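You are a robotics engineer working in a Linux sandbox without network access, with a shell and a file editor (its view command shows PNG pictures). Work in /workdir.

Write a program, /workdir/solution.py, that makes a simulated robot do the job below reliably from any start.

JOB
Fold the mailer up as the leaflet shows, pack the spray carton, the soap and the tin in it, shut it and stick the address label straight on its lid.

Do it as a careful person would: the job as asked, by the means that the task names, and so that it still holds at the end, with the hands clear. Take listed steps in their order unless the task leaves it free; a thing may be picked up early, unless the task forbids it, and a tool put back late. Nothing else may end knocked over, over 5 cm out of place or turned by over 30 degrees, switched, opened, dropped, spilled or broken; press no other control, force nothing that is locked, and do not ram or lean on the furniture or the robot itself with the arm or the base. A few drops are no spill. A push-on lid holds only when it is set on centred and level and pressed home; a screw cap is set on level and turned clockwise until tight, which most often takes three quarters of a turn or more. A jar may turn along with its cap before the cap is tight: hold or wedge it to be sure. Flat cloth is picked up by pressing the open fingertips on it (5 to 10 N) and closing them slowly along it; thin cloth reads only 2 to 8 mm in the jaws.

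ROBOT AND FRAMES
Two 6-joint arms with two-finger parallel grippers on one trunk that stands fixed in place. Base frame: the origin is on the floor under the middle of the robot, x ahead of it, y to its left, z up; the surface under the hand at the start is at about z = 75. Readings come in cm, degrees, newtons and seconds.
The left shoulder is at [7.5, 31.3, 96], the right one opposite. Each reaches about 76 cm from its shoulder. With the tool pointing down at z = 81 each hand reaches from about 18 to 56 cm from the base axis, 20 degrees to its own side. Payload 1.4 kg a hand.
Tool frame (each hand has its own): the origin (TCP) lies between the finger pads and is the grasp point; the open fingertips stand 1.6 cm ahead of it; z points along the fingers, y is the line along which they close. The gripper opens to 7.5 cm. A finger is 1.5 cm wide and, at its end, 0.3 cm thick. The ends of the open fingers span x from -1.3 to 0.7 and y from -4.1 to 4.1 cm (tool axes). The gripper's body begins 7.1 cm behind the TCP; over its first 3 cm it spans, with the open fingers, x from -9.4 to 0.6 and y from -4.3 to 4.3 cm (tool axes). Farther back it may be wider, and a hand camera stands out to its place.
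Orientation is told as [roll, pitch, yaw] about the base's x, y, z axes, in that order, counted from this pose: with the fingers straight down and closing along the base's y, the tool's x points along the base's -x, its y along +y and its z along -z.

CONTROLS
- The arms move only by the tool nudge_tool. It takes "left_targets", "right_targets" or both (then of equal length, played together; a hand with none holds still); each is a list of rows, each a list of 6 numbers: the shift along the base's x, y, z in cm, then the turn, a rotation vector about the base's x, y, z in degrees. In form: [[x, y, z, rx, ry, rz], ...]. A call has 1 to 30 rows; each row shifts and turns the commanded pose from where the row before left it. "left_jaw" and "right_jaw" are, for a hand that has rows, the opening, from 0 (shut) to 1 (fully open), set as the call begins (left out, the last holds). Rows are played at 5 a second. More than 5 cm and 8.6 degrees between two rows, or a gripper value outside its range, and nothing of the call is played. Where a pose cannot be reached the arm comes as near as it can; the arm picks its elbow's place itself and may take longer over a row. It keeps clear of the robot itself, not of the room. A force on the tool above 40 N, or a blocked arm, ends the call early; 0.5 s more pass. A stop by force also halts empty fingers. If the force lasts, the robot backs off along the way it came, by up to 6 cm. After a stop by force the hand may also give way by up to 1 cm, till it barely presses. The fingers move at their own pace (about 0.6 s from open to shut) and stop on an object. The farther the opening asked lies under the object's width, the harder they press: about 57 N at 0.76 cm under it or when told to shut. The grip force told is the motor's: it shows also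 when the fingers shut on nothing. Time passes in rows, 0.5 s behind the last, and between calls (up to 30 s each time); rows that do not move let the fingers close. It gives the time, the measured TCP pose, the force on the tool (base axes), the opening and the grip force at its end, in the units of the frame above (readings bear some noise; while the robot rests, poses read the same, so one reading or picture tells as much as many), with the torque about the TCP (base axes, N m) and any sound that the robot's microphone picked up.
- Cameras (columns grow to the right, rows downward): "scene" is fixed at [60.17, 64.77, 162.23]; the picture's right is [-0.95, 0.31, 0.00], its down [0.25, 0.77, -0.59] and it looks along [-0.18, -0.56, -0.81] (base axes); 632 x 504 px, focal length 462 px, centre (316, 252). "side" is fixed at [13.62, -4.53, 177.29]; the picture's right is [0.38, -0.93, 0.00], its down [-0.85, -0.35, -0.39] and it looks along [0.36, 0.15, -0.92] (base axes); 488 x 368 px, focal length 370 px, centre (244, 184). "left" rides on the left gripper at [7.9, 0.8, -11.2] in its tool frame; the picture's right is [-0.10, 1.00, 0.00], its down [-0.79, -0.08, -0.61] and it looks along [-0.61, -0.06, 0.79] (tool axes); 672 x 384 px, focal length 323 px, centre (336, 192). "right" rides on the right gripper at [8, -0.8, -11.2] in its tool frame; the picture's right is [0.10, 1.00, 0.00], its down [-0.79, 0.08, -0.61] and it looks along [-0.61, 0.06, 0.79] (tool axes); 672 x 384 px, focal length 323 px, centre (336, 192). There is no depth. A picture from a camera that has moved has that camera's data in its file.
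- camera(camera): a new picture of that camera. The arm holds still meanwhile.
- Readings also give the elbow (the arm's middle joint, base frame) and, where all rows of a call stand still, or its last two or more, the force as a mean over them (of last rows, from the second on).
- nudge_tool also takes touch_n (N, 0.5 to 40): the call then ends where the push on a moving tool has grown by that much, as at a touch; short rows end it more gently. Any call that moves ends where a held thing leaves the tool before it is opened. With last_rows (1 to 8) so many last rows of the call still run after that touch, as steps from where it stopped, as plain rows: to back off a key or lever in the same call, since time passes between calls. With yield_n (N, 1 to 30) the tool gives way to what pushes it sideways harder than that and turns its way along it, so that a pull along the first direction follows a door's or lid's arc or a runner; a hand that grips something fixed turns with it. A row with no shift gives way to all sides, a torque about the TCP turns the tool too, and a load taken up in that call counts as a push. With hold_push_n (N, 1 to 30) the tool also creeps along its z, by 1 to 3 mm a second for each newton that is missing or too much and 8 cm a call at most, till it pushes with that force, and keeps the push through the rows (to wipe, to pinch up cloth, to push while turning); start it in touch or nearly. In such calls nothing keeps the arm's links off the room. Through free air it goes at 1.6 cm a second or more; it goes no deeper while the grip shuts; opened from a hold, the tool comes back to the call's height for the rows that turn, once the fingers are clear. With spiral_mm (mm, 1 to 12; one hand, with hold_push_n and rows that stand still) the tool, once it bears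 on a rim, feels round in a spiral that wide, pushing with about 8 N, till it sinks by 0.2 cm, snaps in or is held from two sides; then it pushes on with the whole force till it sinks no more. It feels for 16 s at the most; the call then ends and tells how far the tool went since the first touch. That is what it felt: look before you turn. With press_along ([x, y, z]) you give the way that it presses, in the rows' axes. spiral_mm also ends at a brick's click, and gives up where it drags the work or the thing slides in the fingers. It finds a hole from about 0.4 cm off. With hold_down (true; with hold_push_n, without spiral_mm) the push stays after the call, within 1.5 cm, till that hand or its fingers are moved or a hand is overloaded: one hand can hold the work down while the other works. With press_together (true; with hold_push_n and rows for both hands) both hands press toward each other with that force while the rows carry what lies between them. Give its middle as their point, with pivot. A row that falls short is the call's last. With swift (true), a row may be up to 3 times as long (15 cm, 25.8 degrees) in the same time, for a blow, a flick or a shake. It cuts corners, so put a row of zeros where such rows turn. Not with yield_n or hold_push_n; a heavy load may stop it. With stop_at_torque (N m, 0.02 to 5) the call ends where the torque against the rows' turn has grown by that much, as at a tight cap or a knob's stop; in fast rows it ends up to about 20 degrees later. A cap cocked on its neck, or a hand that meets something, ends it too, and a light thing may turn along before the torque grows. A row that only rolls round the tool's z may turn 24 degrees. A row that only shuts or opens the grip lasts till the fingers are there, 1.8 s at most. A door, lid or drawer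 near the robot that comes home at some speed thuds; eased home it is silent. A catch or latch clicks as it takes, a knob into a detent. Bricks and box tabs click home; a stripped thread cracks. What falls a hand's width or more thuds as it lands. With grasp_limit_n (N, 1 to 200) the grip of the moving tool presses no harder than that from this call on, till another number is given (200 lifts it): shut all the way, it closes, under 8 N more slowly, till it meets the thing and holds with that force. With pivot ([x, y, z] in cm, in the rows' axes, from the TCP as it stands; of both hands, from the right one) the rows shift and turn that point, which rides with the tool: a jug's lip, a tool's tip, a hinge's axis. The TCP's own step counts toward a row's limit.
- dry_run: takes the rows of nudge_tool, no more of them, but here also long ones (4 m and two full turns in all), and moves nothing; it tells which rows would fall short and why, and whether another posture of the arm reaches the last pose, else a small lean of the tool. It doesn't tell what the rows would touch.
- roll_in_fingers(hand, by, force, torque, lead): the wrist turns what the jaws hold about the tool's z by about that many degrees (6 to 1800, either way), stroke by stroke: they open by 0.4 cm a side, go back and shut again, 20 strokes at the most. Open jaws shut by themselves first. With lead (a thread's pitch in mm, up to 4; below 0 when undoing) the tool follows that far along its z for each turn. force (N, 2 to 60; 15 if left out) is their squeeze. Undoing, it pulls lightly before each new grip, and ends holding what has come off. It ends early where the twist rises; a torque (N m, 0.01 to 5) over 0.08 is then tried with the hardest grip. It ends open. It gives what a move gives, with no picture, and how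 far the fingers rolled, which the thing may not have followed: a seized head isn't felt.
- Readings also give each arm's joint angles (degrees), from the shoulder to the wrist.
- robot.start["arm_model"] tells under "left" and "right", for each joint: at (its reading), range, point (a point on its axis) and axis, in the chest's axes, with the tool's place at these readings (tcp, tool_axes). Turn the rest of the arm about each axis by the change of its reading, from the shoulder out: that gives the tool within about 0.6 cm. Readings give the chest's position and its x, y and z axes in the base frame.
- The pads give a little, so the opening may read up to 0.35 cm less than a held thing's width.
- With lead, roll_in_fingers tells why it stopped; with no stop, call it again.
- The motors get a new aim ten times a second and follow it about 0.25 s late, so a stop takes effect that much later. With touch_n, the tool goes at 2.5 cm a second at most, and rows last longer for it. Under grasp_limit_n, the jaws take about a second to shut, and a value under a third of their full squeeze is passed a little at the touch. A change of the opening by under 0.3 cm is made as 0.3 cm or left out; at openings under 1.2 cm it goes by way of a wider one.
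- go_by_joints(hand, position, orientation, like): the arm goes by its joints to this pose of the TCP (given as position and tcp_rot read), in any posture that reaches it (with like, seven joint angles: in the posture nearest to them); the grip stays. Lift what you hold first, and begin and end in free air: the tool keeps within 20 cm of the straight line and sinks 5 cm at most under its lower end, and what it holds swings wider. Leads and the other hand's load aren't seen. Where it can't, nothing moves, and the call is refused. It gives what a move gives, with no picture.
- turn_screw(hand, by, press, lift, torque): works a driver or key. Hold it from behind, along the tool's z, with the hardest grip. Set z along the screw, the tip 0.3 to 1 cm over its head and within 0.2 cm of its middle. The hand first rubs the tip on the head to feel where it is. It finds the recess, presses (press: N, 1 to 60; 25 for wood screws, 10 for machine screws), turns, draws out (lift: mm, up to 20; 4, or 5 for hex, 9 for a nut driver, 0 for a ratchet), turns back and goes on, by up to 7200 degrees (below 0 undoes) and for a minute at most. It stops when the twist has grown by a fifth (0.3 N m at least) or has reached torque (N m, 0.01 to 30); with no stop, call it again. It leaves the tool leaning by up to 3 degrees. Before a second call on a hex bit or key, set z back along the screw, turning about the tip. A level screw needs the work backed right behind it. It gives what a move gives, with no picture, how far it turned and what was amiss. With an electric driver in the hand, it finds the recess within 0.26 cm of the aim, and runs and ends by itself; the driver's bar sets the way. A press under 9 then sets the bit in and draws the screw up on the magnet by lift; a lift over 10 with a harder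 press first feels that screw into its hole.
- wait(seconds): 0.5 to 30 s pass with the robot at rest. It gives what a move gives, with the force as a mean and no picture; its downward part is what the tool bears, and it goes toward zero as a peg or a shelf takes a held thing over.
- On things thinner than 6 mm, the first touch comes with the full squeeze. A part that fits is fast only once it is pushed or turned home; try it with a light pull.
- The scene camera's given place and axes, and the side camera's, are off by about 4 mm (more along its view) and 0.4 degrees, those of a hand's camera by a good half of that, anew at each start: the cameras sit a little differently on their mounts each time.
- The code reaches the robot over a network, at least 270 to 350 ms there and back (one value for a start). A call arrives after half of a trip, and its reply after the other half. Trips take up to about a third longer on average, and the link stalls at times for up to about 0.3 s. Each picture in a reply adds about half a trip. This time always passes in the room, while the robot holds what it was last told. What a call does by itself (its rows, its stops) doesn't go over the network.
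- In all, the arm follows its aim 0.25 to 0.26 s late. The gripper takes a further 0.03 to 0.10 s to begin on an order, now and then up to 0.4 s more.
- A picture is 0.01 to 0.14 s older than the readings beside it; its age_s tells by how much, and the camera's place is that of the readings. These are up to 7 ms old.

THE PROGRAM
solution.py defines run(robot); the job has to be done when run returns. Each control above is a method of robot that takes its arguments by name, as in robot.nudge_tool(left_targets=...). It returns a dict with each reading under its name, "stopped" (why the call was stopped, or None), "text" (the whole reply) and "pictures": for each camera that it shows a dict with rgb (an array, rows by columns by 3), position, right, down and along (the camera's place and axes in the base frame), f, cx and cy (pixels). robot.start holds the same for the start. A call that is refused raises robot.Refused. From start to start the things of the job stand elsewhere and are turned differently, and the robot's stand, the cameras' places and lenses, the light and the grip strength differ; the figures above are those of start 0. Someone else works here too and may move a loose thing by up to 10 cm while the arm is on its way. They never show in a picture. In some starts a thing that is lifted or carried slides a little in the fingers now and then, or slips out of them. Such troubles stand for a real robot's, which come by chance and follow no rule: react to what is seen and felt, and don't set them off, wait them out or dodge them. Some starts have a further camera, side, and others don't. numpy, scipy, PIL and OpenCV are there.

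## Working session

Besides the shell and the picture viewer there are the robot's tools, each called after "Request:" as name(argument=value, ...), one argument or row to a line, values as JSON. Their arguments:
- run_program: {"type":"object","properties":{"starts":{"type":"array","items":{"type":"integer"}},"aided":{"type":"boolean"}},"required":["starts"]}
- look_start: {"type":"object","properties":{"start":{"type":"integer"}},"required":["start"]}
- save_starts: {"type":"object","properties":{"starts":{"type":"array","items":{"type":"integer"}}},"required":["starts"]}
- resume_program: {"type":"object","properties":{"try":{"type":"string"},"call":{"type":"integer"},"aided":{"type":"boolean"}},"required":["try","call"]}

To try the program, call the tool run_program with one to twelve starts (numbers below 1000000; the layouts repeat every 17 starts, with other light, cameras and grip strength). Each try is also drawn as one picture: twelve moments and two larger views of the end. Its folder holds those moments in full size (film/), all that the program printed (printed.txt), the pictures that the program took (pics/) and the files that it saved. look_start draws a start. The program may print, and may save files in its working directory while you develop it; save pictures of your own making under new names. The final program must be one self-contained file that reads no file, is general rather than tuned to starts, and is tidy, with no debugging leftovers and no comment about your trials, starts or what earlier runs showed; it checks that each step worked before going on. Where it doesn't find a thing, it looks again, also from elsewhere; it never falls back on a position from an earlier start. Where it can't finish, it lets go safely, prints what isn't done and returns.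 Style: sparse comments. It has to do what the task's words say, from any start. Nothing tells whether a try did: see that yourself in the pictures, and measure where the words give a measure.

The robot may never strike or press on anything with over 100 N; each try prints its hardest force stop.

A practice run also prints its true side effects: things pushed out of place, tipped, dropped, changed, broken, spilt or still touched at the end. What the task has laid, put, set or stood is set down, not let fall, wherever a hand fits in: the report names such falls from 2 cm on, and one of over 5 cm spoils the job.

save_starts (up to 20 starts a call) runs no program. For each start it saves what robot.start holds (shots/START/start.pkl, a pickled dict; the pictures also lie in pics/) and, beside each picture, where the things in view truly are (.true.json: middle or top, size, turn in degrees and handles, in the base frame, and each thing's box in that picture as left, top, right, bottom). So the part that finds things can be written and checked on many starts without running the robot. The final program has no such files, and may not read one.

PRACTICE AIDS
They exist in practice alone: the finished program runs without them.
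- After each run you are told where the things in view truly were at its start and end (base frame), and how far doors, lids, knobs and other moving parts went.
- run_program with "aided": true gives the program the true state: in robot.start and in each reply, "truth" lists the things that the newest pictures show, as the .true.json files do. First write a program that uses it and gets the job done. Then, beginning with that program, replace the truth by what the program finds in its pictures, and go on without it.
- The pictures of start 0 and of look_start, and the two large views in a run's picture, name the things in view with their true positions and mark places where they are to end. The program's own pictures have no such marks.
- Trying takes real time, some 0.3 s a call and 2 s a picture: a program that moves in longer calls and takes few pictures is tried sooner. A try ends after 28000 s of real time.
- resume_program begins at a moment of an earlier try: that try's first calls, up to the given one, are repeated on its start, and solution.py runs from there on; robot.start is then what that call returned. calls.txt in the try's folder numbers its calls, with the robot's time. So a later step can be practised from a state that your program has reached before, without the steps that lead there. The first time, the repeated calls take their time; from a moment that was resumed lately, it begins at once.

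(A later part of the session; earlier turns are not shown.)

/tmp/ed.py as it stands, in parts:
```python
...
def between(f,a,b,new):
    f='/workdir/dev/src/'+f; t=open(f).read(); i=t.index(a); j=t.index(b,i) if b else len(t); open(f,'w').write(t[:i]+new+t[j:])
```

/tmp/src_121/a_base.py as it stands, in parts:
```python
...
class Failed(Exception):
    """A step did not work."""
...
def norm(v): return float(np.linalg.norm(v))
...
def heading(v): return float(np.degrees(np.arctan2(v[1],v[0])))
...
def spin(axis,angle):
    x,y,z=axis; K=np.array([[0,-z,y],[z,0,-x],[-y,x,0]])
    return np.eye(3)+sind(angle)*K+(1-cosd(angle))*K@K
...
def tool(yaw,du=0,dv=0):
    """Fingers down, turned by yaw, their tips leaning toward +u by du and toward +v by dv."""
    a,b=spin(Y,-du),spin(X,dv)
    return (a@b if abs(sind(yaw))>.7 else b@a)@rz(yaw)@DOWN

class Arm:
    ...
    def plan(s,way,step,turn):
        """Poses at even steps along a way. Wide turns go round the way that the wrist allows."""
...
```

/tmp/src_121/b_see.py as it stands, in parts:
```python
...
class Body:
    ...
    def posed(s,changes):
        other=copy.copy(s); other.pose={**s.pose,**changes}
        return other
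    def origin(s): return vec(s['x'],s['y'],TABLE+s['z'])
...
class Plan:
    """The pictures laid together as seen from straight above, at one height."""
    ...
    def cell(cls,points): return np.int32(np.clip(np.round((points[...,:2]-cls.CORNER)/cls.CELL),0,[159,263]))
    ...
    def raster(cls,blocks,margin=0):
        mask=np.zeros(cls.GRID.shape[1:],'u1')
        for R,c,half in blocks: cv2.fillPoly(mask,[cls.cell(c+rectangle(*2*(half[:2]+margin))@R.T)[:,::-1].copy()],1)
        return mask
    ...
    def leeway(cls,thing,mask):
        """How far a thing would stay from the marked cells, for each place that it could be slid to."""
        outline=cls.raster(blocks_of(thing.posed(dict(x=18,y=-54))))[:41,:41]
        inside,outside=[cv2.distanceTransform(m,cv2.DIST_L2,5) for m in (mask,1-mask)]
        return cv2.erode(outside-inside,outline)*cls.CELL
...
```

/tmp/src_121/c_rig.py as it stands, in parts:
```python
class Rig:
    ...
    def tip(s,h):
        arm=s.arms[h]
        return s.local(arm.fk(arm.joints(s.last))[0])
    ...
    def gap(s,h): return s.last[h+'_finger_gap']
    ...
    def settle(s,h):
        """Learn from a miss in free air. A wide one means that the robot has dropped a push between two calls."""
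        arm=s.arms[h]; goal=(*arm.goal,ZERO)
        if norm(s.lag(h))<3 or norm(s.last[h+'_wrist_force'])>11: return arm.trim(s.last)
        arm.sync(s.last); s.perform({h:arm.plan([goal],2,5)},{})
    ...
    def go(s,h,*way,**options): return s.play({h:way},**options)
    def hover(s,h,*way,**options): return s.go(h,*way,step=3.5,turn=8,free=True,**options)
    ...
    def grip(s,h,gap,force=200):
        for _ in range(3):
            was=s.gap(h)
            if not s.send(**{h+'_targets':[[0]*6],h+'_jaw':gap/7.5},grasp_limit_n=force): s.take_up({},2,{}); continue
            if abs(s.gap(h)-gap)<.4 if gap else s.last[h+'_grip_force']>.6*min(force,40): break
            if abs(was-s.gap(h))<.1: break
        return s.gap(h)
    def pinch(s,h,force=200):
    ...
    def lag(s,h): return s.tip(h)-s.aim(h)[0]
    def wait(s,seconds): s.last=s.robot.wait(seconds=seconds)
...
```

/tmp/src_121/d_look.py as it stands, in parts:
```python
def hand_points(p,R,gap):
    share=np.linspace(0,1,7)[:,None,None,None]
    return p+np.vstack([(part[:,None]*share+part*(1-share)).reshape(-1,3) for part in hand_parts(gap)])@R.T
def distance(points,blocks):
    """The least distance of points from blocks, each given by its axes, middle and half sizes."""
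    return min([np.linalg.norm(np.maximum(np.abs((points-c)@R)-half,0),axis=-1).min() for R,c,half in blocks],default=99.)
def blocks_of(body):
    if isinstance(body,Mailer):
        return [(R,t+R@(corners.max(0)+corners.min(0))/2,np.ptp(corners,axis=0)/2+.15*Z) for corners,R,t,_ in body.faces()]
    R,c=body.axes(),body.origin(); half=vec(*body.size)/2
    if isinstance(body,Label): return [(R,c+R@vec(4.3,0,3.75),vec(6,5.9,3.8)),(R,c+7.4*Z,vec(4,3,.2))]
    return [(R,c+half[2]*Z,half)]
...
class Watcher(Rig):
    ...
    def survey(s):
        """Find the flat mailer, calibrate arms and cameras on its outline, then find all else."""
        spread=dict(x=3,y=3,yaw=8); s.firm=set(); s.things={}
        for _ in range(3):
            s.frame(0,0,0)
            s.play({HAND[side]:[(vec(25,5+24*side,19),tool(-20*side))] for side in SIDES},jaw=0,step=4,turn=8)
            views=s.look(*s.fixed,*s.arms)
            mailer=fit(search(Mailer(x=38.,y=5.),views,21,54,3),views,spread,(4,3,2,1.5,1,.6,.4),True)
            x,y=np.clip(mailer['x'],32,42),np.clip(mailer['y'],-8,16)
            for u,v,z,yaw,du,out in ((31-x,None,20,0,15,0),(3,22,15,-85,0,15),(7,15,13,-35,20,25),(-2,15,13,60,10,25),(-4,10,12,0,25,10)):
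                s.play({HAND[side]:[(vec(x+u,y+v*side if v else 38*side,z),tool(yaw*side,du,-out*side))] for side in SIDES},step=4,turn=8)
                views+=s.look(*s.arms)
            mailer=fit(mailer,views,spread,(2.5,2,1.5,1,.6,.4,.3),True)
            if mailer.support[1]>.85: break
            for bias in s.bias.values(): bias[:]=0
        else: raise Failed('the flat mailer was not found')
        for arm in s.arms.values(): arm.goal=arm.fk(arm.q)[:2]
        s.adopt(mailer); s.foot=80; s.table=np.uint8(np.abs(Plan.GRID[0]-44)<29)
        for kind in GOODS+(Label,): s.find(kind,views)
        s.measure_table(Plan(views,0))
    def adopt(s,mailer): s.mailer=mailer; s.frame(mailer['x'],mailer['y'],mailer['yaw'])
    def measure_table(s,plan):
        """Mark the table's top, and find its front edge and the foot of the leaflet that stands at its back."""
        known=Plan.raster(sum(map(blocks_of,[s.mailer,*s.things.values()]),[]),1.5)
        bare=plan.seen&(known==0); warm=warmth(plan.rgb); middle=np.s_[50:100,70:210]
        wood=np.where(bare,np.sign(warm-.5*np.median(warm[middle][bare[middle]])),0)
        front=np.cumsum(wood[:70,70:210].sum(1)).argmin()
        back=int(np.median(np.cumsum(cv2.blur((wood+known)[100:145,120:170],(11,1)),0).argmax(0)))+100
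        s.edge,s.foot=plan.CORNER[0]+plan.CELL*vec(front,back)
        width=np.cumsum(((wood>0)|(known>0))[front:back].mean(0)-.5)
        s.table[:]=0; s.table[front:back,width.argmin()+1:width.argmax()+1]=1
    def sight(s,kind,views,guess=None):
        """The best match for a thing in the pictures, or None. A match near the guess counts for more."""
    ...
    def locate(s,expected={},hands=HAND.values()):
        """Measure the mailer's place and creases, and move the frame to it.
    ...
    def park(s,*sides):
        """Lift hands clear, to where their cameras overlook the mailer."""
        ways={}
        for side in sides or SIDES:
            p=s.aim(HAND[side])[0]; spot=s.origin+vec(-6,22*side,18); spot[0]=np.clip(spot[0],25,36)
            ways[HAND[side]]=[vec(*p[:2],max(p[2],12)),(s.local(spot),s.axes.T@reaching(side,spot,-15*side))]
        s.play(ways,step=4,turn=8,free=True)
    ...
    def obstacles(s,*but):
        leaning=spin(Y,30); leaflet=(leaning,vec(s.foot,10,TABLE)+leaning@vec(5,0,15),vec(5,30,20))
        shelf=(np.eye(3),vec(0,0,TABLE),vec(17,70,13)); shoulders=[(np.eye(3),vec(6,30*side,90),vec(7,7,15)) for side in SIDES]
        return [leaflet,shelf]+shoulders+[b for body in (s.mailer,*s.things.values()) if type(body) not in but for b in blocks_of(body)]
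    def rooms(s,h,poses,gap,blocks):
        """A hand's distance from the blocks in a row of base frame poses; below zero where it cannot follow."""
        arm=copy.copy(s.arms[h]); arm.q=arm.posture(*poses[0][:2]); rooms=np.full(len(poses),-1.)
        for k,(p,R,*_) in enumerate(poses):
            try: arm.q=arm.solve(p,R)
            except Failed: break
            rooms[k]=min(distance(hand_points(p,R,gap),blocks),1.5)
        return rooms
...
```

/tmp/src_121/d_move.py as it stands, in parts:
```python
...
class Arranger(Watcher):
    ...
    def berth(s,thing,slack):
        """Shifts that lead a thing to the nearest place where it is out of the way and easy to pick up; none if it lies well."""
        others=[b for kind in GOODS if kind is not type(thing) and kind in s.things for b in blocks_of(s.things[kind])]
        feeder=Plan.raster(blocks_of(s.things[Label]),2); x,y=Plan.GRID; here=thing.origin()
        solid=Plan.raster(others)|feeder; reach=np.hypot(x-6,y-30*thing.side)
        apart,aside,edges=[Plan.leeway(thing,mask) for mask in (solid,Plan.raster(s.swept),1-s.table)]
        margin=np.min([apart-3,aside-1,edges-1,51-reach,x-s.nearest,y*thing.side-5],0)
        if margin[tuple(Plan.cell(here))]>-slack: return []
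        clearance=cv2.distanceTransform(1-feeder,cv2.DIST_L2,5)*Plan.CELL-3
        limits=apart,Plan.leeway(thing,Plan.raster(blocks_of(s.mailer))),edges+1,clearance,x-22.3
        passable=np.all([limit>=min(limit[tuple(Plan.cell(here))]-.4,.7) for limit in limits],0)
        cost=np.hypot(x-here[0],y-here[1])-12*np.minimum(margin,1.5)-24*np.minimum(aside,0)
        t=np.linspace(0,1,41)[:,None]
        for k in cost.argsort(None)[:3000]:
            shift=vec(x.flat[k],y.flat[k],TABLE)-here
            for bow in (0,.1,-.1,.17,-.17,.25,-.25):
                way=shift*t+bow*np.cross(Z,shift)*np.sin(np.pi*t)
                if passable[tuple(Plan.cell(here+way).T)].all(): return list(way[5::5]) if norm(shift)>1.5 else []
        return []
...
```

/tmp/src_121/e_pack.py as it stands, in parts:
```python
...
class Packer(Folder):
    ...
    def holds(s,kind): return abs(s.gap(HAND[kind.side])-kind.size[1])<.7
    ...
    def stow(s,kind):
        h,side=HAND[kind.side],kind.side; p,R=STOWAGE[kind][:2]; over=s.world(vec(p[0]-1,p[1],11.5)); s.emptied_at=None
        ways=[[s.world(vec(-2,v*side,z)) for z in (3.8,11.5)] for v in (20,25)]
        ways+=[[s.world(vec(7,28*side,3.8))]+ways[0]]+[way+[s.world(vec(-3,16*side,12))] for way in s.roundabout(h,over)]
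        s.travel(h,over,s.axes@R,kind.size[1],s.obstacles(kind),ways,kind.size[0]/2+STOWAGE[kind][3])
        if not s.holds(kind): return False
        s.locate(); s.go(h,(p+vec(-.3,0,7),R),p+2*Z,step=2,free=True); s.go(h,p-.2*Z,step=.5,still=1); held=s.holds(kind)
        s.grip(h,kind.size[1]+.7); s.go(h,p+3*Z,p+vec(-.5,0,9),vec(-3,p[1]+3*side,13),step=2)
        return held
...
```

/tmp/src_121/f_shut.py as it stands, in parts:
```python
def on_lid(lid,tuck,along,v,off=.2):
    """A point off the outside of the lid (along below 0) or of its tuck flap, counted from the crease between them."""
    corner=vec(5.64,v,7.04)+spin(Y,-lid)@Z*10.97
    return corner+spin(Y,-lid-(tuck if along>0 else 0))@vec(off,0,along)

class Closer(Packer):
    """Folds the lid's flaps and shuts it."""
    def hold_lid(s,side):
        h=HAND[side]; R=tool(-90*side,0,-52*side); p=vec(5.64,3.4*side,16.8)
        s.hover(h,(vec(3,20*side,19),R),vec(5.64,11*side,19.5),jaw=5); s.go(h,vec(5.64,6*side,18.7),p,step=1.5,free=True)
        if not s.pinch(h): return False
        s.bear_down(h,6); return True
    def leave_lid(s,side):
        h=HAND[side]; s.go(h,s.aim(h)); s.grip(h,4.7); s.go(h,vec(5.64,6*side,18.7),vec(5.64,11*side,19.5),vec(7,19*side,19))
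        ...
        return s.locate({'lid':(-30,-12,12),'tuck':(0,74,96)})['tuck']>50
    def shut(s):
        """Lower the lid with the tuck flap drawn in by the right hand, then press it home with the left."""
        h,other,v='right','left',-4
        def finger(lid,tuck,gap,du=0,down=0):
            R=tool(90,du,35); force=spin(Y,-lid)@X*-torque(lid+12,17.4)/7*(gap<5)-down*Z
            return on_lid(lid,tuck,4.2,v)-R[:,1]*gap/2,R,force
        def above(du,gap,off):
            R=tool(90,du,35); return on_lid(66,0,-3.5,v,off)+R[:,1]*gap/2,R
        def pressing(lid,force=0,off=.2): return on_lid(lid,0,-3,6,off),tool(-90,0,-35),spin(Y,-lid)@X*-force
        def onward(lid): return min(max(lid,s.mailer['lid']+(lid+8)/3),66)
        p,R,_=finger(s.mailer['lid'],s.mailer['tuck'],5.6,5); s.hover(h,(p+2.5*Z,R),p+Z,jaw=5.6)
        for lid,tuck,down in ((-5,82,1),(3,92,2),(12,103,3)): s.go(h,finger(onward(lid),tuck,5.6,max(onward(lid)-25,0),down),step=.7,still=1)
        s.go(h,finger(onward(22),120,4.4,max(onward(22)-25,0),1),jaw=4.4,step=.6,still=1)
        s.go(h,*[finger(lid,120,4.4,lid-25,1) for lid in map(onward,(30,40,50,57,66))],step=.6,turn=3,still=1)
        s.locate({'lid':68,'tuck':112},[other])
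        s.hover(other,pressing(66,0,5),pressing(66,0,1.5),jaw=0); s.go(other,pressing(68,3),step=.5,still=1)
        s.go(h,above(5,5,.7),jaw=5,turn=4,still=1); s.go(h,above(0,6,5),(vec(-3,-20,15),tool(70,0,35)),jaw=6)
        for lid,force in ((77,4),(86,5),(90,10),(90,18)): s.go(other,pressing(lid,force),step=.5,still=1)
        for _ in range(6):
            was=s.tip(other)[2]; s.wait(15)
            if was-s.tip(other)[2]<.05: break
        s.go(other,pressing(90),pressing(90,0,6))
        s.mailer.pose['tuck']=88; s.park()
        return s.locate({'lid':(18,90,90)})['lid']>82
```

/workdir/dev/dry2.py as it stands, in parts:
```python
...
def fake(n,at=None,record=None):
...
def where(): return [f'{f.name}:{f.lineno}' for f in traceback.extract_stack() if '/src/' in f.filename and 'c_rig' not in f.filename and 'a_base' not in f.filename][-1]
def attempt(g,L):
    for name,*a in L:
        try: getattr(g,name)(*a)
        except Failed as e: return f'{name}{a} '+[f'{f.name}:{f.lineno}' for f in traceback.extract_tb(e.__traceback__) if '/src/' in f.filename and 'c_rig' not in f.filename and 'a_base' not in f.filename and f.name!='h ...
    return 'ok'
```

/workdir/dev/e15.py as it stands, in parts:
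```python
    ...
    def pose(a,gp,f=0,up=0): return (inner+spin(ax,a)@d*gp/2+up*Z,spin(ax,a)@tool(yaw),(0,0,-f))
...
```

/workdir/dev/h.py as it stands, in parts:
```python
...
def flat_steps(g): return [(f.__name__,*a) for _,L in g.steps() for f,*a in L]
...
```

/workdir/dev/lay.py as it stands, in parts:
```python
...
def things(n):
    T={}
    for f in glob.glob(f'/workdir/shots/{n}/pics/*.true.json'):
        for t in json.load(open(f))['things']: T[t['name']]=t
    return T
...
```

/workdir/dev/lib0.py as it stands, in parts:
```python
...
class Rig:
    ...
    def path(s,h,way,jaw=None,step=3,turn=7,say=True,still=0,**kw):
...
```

```bash
cd /workdir; cat > /tmp/e1.py <<'E'
import sys; sys.path.insert(0,'/tmp'); from ed import *
sub('d_look.py','''s.adopt(mailer); s.foot=80;''','''s.adopt(mailer); s.foot,s.end=80,-45;''')
sub('d_look.py','''"""Mark the table's top, and find its front edge and the foot of the leaflet that stands at its back."""''','''"""Mark the table's top; find its front edge, its right end by the glass wall, and the foot of the leaflet at its back."""''')
sub('d_look.py','''width.argmin()+1:width.argmax()+1]=1
''','''width.argmin()+1:width.argmax()+1]=1; s.end=plan.CORNER[1]+plan.CELL*(width.argmin()+1)
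''')
sub('d_look.py','''        return [leaflet,shelf]+shoulders+''','''        glass=(np.eye(3),vec(40,s.end-14,TABLE),vec(60,10,60))
        return [leaflet,shelf,glass]+shoulders+''')
sub('d_look.py','''            rooms[k]=min(distance(hand_points(p,R,gap),blocks),1.5)''','''            wrist=arm.fk(arm.q)[2][4]; rooms[k]=min(distance(hand_points(p,R,gap),blocks),wrist[1]-s.end-2.8,1.5)''')
sub('c_rig.py','''if norm(s.lag(h))<3 or''','''if norm(s.lag(h))<1.8 or''')
sub('d_move.py','''x-s.nearest,y*thing.side-5],0)''','''x-s.nearest,y*thing.side-5,(y-s.end-12)/3],0)''')
sub('e_pack.py','''        s.locate(); s.go(h,(p+vec(-.3,0,7),R),p+2*Z,step=2,free=True); s.go(h,p-.2*Z,step=.5,still=1); held=s.holds(kind)
        s.grip''','''        for _ in range(3):
            s.locate(); s.go(h,(p+vec(-.3,0,7),R),p+2*Z,step=2,free=True)
            if s.lag(h)[2]<1.5: s.go(h,p-.2*Z,step=.5,still=1); break
            s.go(h,p+vec(-.3,0,7),p+vec(-1,0,10),free=True)
        else: raise Failed(f'the {kind.name} would not go down into the box')
        held=s.holds(kind); s.grip''')
between('f_shut.py','''    def shut(s):''','''        h,other,v='right','left',-4''','''    def lower_lid(s):
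        """Lower the lid with the tuck flap drawn in by the right hand, till the left can take over."""
''')
sub('f_shut.py','''        def pressing(lid,force=0,off=.2): return on_lid(lid,0,-3,6,off),tool(-90,0,-35),spin(Y,-lid)@X*-force
''','')
sub('f_shut.py','''class Closer(Packer):''','''def pressing(lid,force=0,off=.2): return on_lid(lid,0,-3,6,off),tool(-90,0,-35),spin(Y,-lid)@X*-force

class Closer(Packer):''')
between('f_shut.py','''        for lid,force in ((77,4)''',None,'''    def shut(s):
        """Lower the lid and press it home. The fingertips' height tells whether it has got there."""
        h='left'
        if s.mailer['lid']<75: s.lower_lid()
        else: s.hover(h,pressing(80,0,5),jaw=0)
        for lid,force in ((77,4),(86,5),(90,10),(90,18)): s.go(h,pressing(lid,force),step=.5,still=1)
        for _ in range(6):
            was=s.tip(h)[2]; s.wait(15)
            if was-s.tip(h)[2]<.05: break
        home=s.lag(h)[2]<0; s.go(h,pressing(90),pressing(90,0,6))
        s.mailer.pose['tuck']=88; s.park()
        return s.locate({'lid':(18,90,90)})['lid']>78 and home
''')
E
python3 /tmp/e1.py; cat dev/dry2.py | head -60; cat > /tmp/w1.py <<'E'
import sys; sys.path.insert(0,'/workdir/dev')
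from dry2 import *
from multiprocessing import Pool
def one(d):
    n=int(d.split('start')[1]); H=pickle.load(open(d+'/hist.pkl','rb')); k=sorted(H)
    if k[0]: return ''
    o=H[k[1]][1]; g=fake(n%17); g.things=dict(o.things); g.adopt(o.mailer); g.edge,g.foot=o.edge,o.foot
    rows=o.table.any(1); w=np.cumsum(o.table[rows].mean(0)-.5); g.table=o.table*0; g.table[rows,w.argmin()+1:w.argmax()+1]=1; g.end=Plan.GRID[1][g.table>0].min()
    jit=int(sys.argv[1]); rng=np.random.default_rng(n+jit)
    if jit:
        for kind in GOODS:
            for _ in range(50):
                t=g.things[kind]; t=t.posed(dict(x=t['x']+rng.uniform(-7,7),y=t['y']+rng.uniform(-7,7),yaw=t['yaw']+rng.uniform(-30,30)))
                B=[b for q in (g.mailer,*g.things.values()) if type(q) is not kind for b in blocks_of(q)]
                if Plan.leeway(t,Plan.raster(B)|(1-g.table))[tuple(Plan.cell(t.origin()))]>1.5: g.things[kind]=t; break
    log=[]
    def find(kind,v,guess):
        t=g.things[kind]
        if norm(guess.origin()-t.origin())>.1:
            sh=vec(6,30*kind.side,0); guess=guess.posed(dict(yaw=t['yaw']+heading(guess.origin()-sh)-heading(t.origin()-sh)))
            log.append(f"{kind.name[:2]}({t['x']:.0f},{t['y']:.0f})>({guess['x']:.0f},{guess['y']:.0f},{guess['yaw']:.0f})")
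        g.things[kind]=guess; return guess
    g.find=find; g.holds=lambda k:True; L=flat_steps(g); worst={}; per=g.perform
    def perf(plans,options,*a):
        for h,P in plans.items():
            arm=copy.copy(g.arms[h])
            for p,R,F in P:
                arm.q=arm.ik(p,R,arm.q)[0]
                dd=distance(hand_points(p,R,g.gap(h)),g.obstacles()[:5]+blocks_of(g.things[Label])); kk=where(); worst[kk]=min(worst.get(kk,9),round(dd,1))
                worst['w'+kk]=min(worst.get('w'+kk,9),round(arm.fk(arm.q)[2][4][1]-g.end-2.3,1))
        return per(plans,options,*a)
    g.perform=perf; gr=g.grasp
    def pick(kind,f=g.pick):
        t=g.things[kind]; p,R=gr(t)
        if kind is Soap: a=rz(t['yaw'])@X; log.append(f"lean {np.degrees(np.arcsin(abs(R[:,2]@a))):.0f}/{np.degrees(np.arcsin(abs(R[:,2]@np.cross(Z,a)))):.0f}")
        return f(kind)
    g.pick=pick
    r=attempt(g,L[1:2]); log.append('|'); bad=[kind.name for kind in GOODS if Plan.leeway(g.things[kind],Plan.raster(g.swept))[tuple(Plan.cell(g.things[kind].origin()))]<0]
    g.adopt(g.mailer.posed(dict(x=g.packing[0],y=g.packing[1],yaw=0,front=90,back=90)));g.mailer.pose.update({(k,s):90 for k in('outer','top','inner','front ear','back ear') for s in SIDES}); g.park()
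    if r=='ok': r=attempt(g,L[14:17])
    return f"{n%17}:{n} {r} {' '.join(log)} {({k:float(v) for k,v in worst.items() if v<.6}) or ''} {bad or ''}"
ds=[d for d in sorted(glob.glob('/workdir/runs/119_*')+glob.glob('/workdir/runs/12[01]_*')) if int(d.split('start')[1])%17 in list(map(int,sys.argv[2:])) or not sys.argv[2:]]
with Pool(2) as P:
    for r in P.imap(one,sorted(ds,key=lambda d:int(d.split('start')[1])%17)): print(r,flush=True)
E
time python3 /tmp/w1.py 0 5 7 10 11 4
```

```text
import sys; sys.path.insert(0,'/workdir/dev')
from h import *
from main import *
def fake(n,at=None,record=None):
    f=Fake(n); g=Job(f); p=true_pose(f.T); g.firm=set(); g.foot=80; g.edge=17; g.width=(-52,52); g.things={}
    for k in GOODS+(Label,):
        t=f.T[k.name]; g.things[k]=k(x=t['centre'][0],y=t['centre'][1],yaw=t['yaw']+90*(k==Label))
    g.adopt(Mailer(x=p['x'],y=p['y'],yaw=p['yaw']) if at is None else Mailer(x=at[0],y=at[1]))
    g.locate=lambda expected={},hands=None:g.adopt(g.mailer.posed({k:np.median(a) for k,a in expected.items()})) or g.mailer
    g.look=lambda *a:[]; g.find=lambda kind,*a,**k:g.things[kind]; g.pinch=lambda h,f=200:g.grip(h,0,f)>=0
    send=g.send
    def snd(**k): r=send(**k); g.heard+='click'; return r
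    g.send=snd; perform=g.perform
    def perf(plans,options,*a):
        if record:
            for h,P in plans.items():
                for p,R,F in P[::2]+P[-1:]: record(g,h,p,R,F,7.5*options.get(h+'_jaw',g.gap(h)/7.5))
        return perform(plans,options,*a)
    g.perform=perf; g.play({HAND[s]:[(g.local(vec(27,5+25*s,93)),tool(0))] for s in SIDES})
    return g
WORST={}
_solve=Arm.solve
def solve(a,p,R,tolerance=.15):
    if tolerance>1:
        q,miss=a.ik(p,R,a.q)
        if miss>.3: k=where(); WORST[k]=max(WORST.get(k,0),round(miss,1))
    return _solve(a,p,R,tolerance)
Arm.solve=solve
def where(): return [f'{f.name}:{f.lineno}' for f in traceback.extract_stack() if '/src/' in f.filename and 'c_rig' not in f.filename and 'a_base' not in f.filename][-1]
def attempt(g,L):
    for name,*a in L:
        try: getattr(g,name)(*a)
        except Failed as e: return f'{name}{a} '+[f'{f.name}:{f.lineno}' for f in traceback.extract_tb(e.__traceback__) if '/src/' in f.filename and 'c_rig' not in f.filename and 'a_base' not in f.filename and f.name!='hover'][-1]+f' {e}'
    return 'ok'
4:191 ok sp(48,46)>(53,46,70) so(35,-27)>(32,-28,56) ti(64,22)>(56,34,12) | lean 26/0  
5:175 ok sp(38,47)>(31,49,123) ti(48,31)>(54,34,4) | sp(31,49)>(34,49,119) so(27,-19)>(33,-12,100) lean 18/0  
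5:192 ok sp(39,47)>(31,49,122) so(27,-19)>(26,-30,68) so(26,-30)>(28,-39,44) ti(49,31)>(54,34,4) | sp(31,49)>(34,49,119) so(28,-39)>(56,-34,62) lean 18/0  
5:209 ok sp(39,47)>(31,49,123) ti(49,31)>(54,34,4) | sp(31,49)>(34,49,120) so(27,-20)>(33,-12,101) lean 18/0  
5:226 ok sp(39,46)>(30,48,124) ti(49,30)>(54,34,5) | sp(30,48)>(34,48,120) so(27,-20)>(34,-12,102) lean 18/0  
7:177 ok sp(45,42)>(52,44,107) so(35,-20)>(30,-22,96) ti(59,29)>(57,30,1) | so(30,-22)>(34,-13,109) lean 18/0  
7:194 ok sp(46,42)>(52,44,107) so(35,-21)>(31,-23,94) ti(60,29)>(57,30,1) | so(31,-23)>(34,-13,109) lean 18/0  
10:180 ok sp(53,32)>(55,40,175) so(22,-29)>(30,-41,43) ti(27,32)>(30,44,24) | so(30,-41)>(33,-43,42) lean 18/0 ti(30,44)>(34,44,20)  
10:197 ok sp(53,32)>(56,32,167) so(22,-29)>(30,-42,43) ti(27,32)>(30,44,24) | so(30,-42)>(33,-44,42) lean 20/5 ti(30,44)>(34,44,21)  
10:214 ok sp(53,31)>(56,32,168) so(22,-29)>(30,-42,44) ti(27,32)>(30,43,24) | so(30,-42)>(33,-44,43) lean 18/0 ti(30,43)>(34,43,20)  
10:231 ok sp(53,31)>(56,32,168) so(22,-29)>(30,-42,43) ti(27,32)>(30,44,25) | so(30,-42)>(33,-44,43) lean 18/0 ti(30,44)>(34,44,21)  
11:181 ok sp(47,42)>(54,44,41) so(23,-21)>(28,-22,2) ti(49,27)>(56,34,8) | so(28,-22)>(34,-16,8) lean 18/0  
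11:198 ok sp(48,42)>(54,44,41) so(23,-21)>(28,-22,1) ti(49,27)>(56,34,8) | so(28,-22)>(34,-16,7) lean 18/0  
11:215 ok sp(47,42)>(54,44,41) so(23,-21)>(54,-16,-3) ti(49,27)>(56,34,8) | lean 26/0  
11:232 ok sp(48,42)>(54,44,42) so(24,-21)>(28,-22,3) ti(50,27)>(56,34,8) | so(28,-22)>(34,-16,8) lean 18/0  
real	2m26.800s
user	4m39.620s
sys	0m0.807s
```

```bash
cd /workdir; cat solution.py; nproc
```

```text
import sys; sys.path.insert(0,'/workdir/dev'); import h
def run(robot):
    h.drive(robot,blind=int(robot.start['pictures']['scene']['rgb'].sum())%2==0)
2
```

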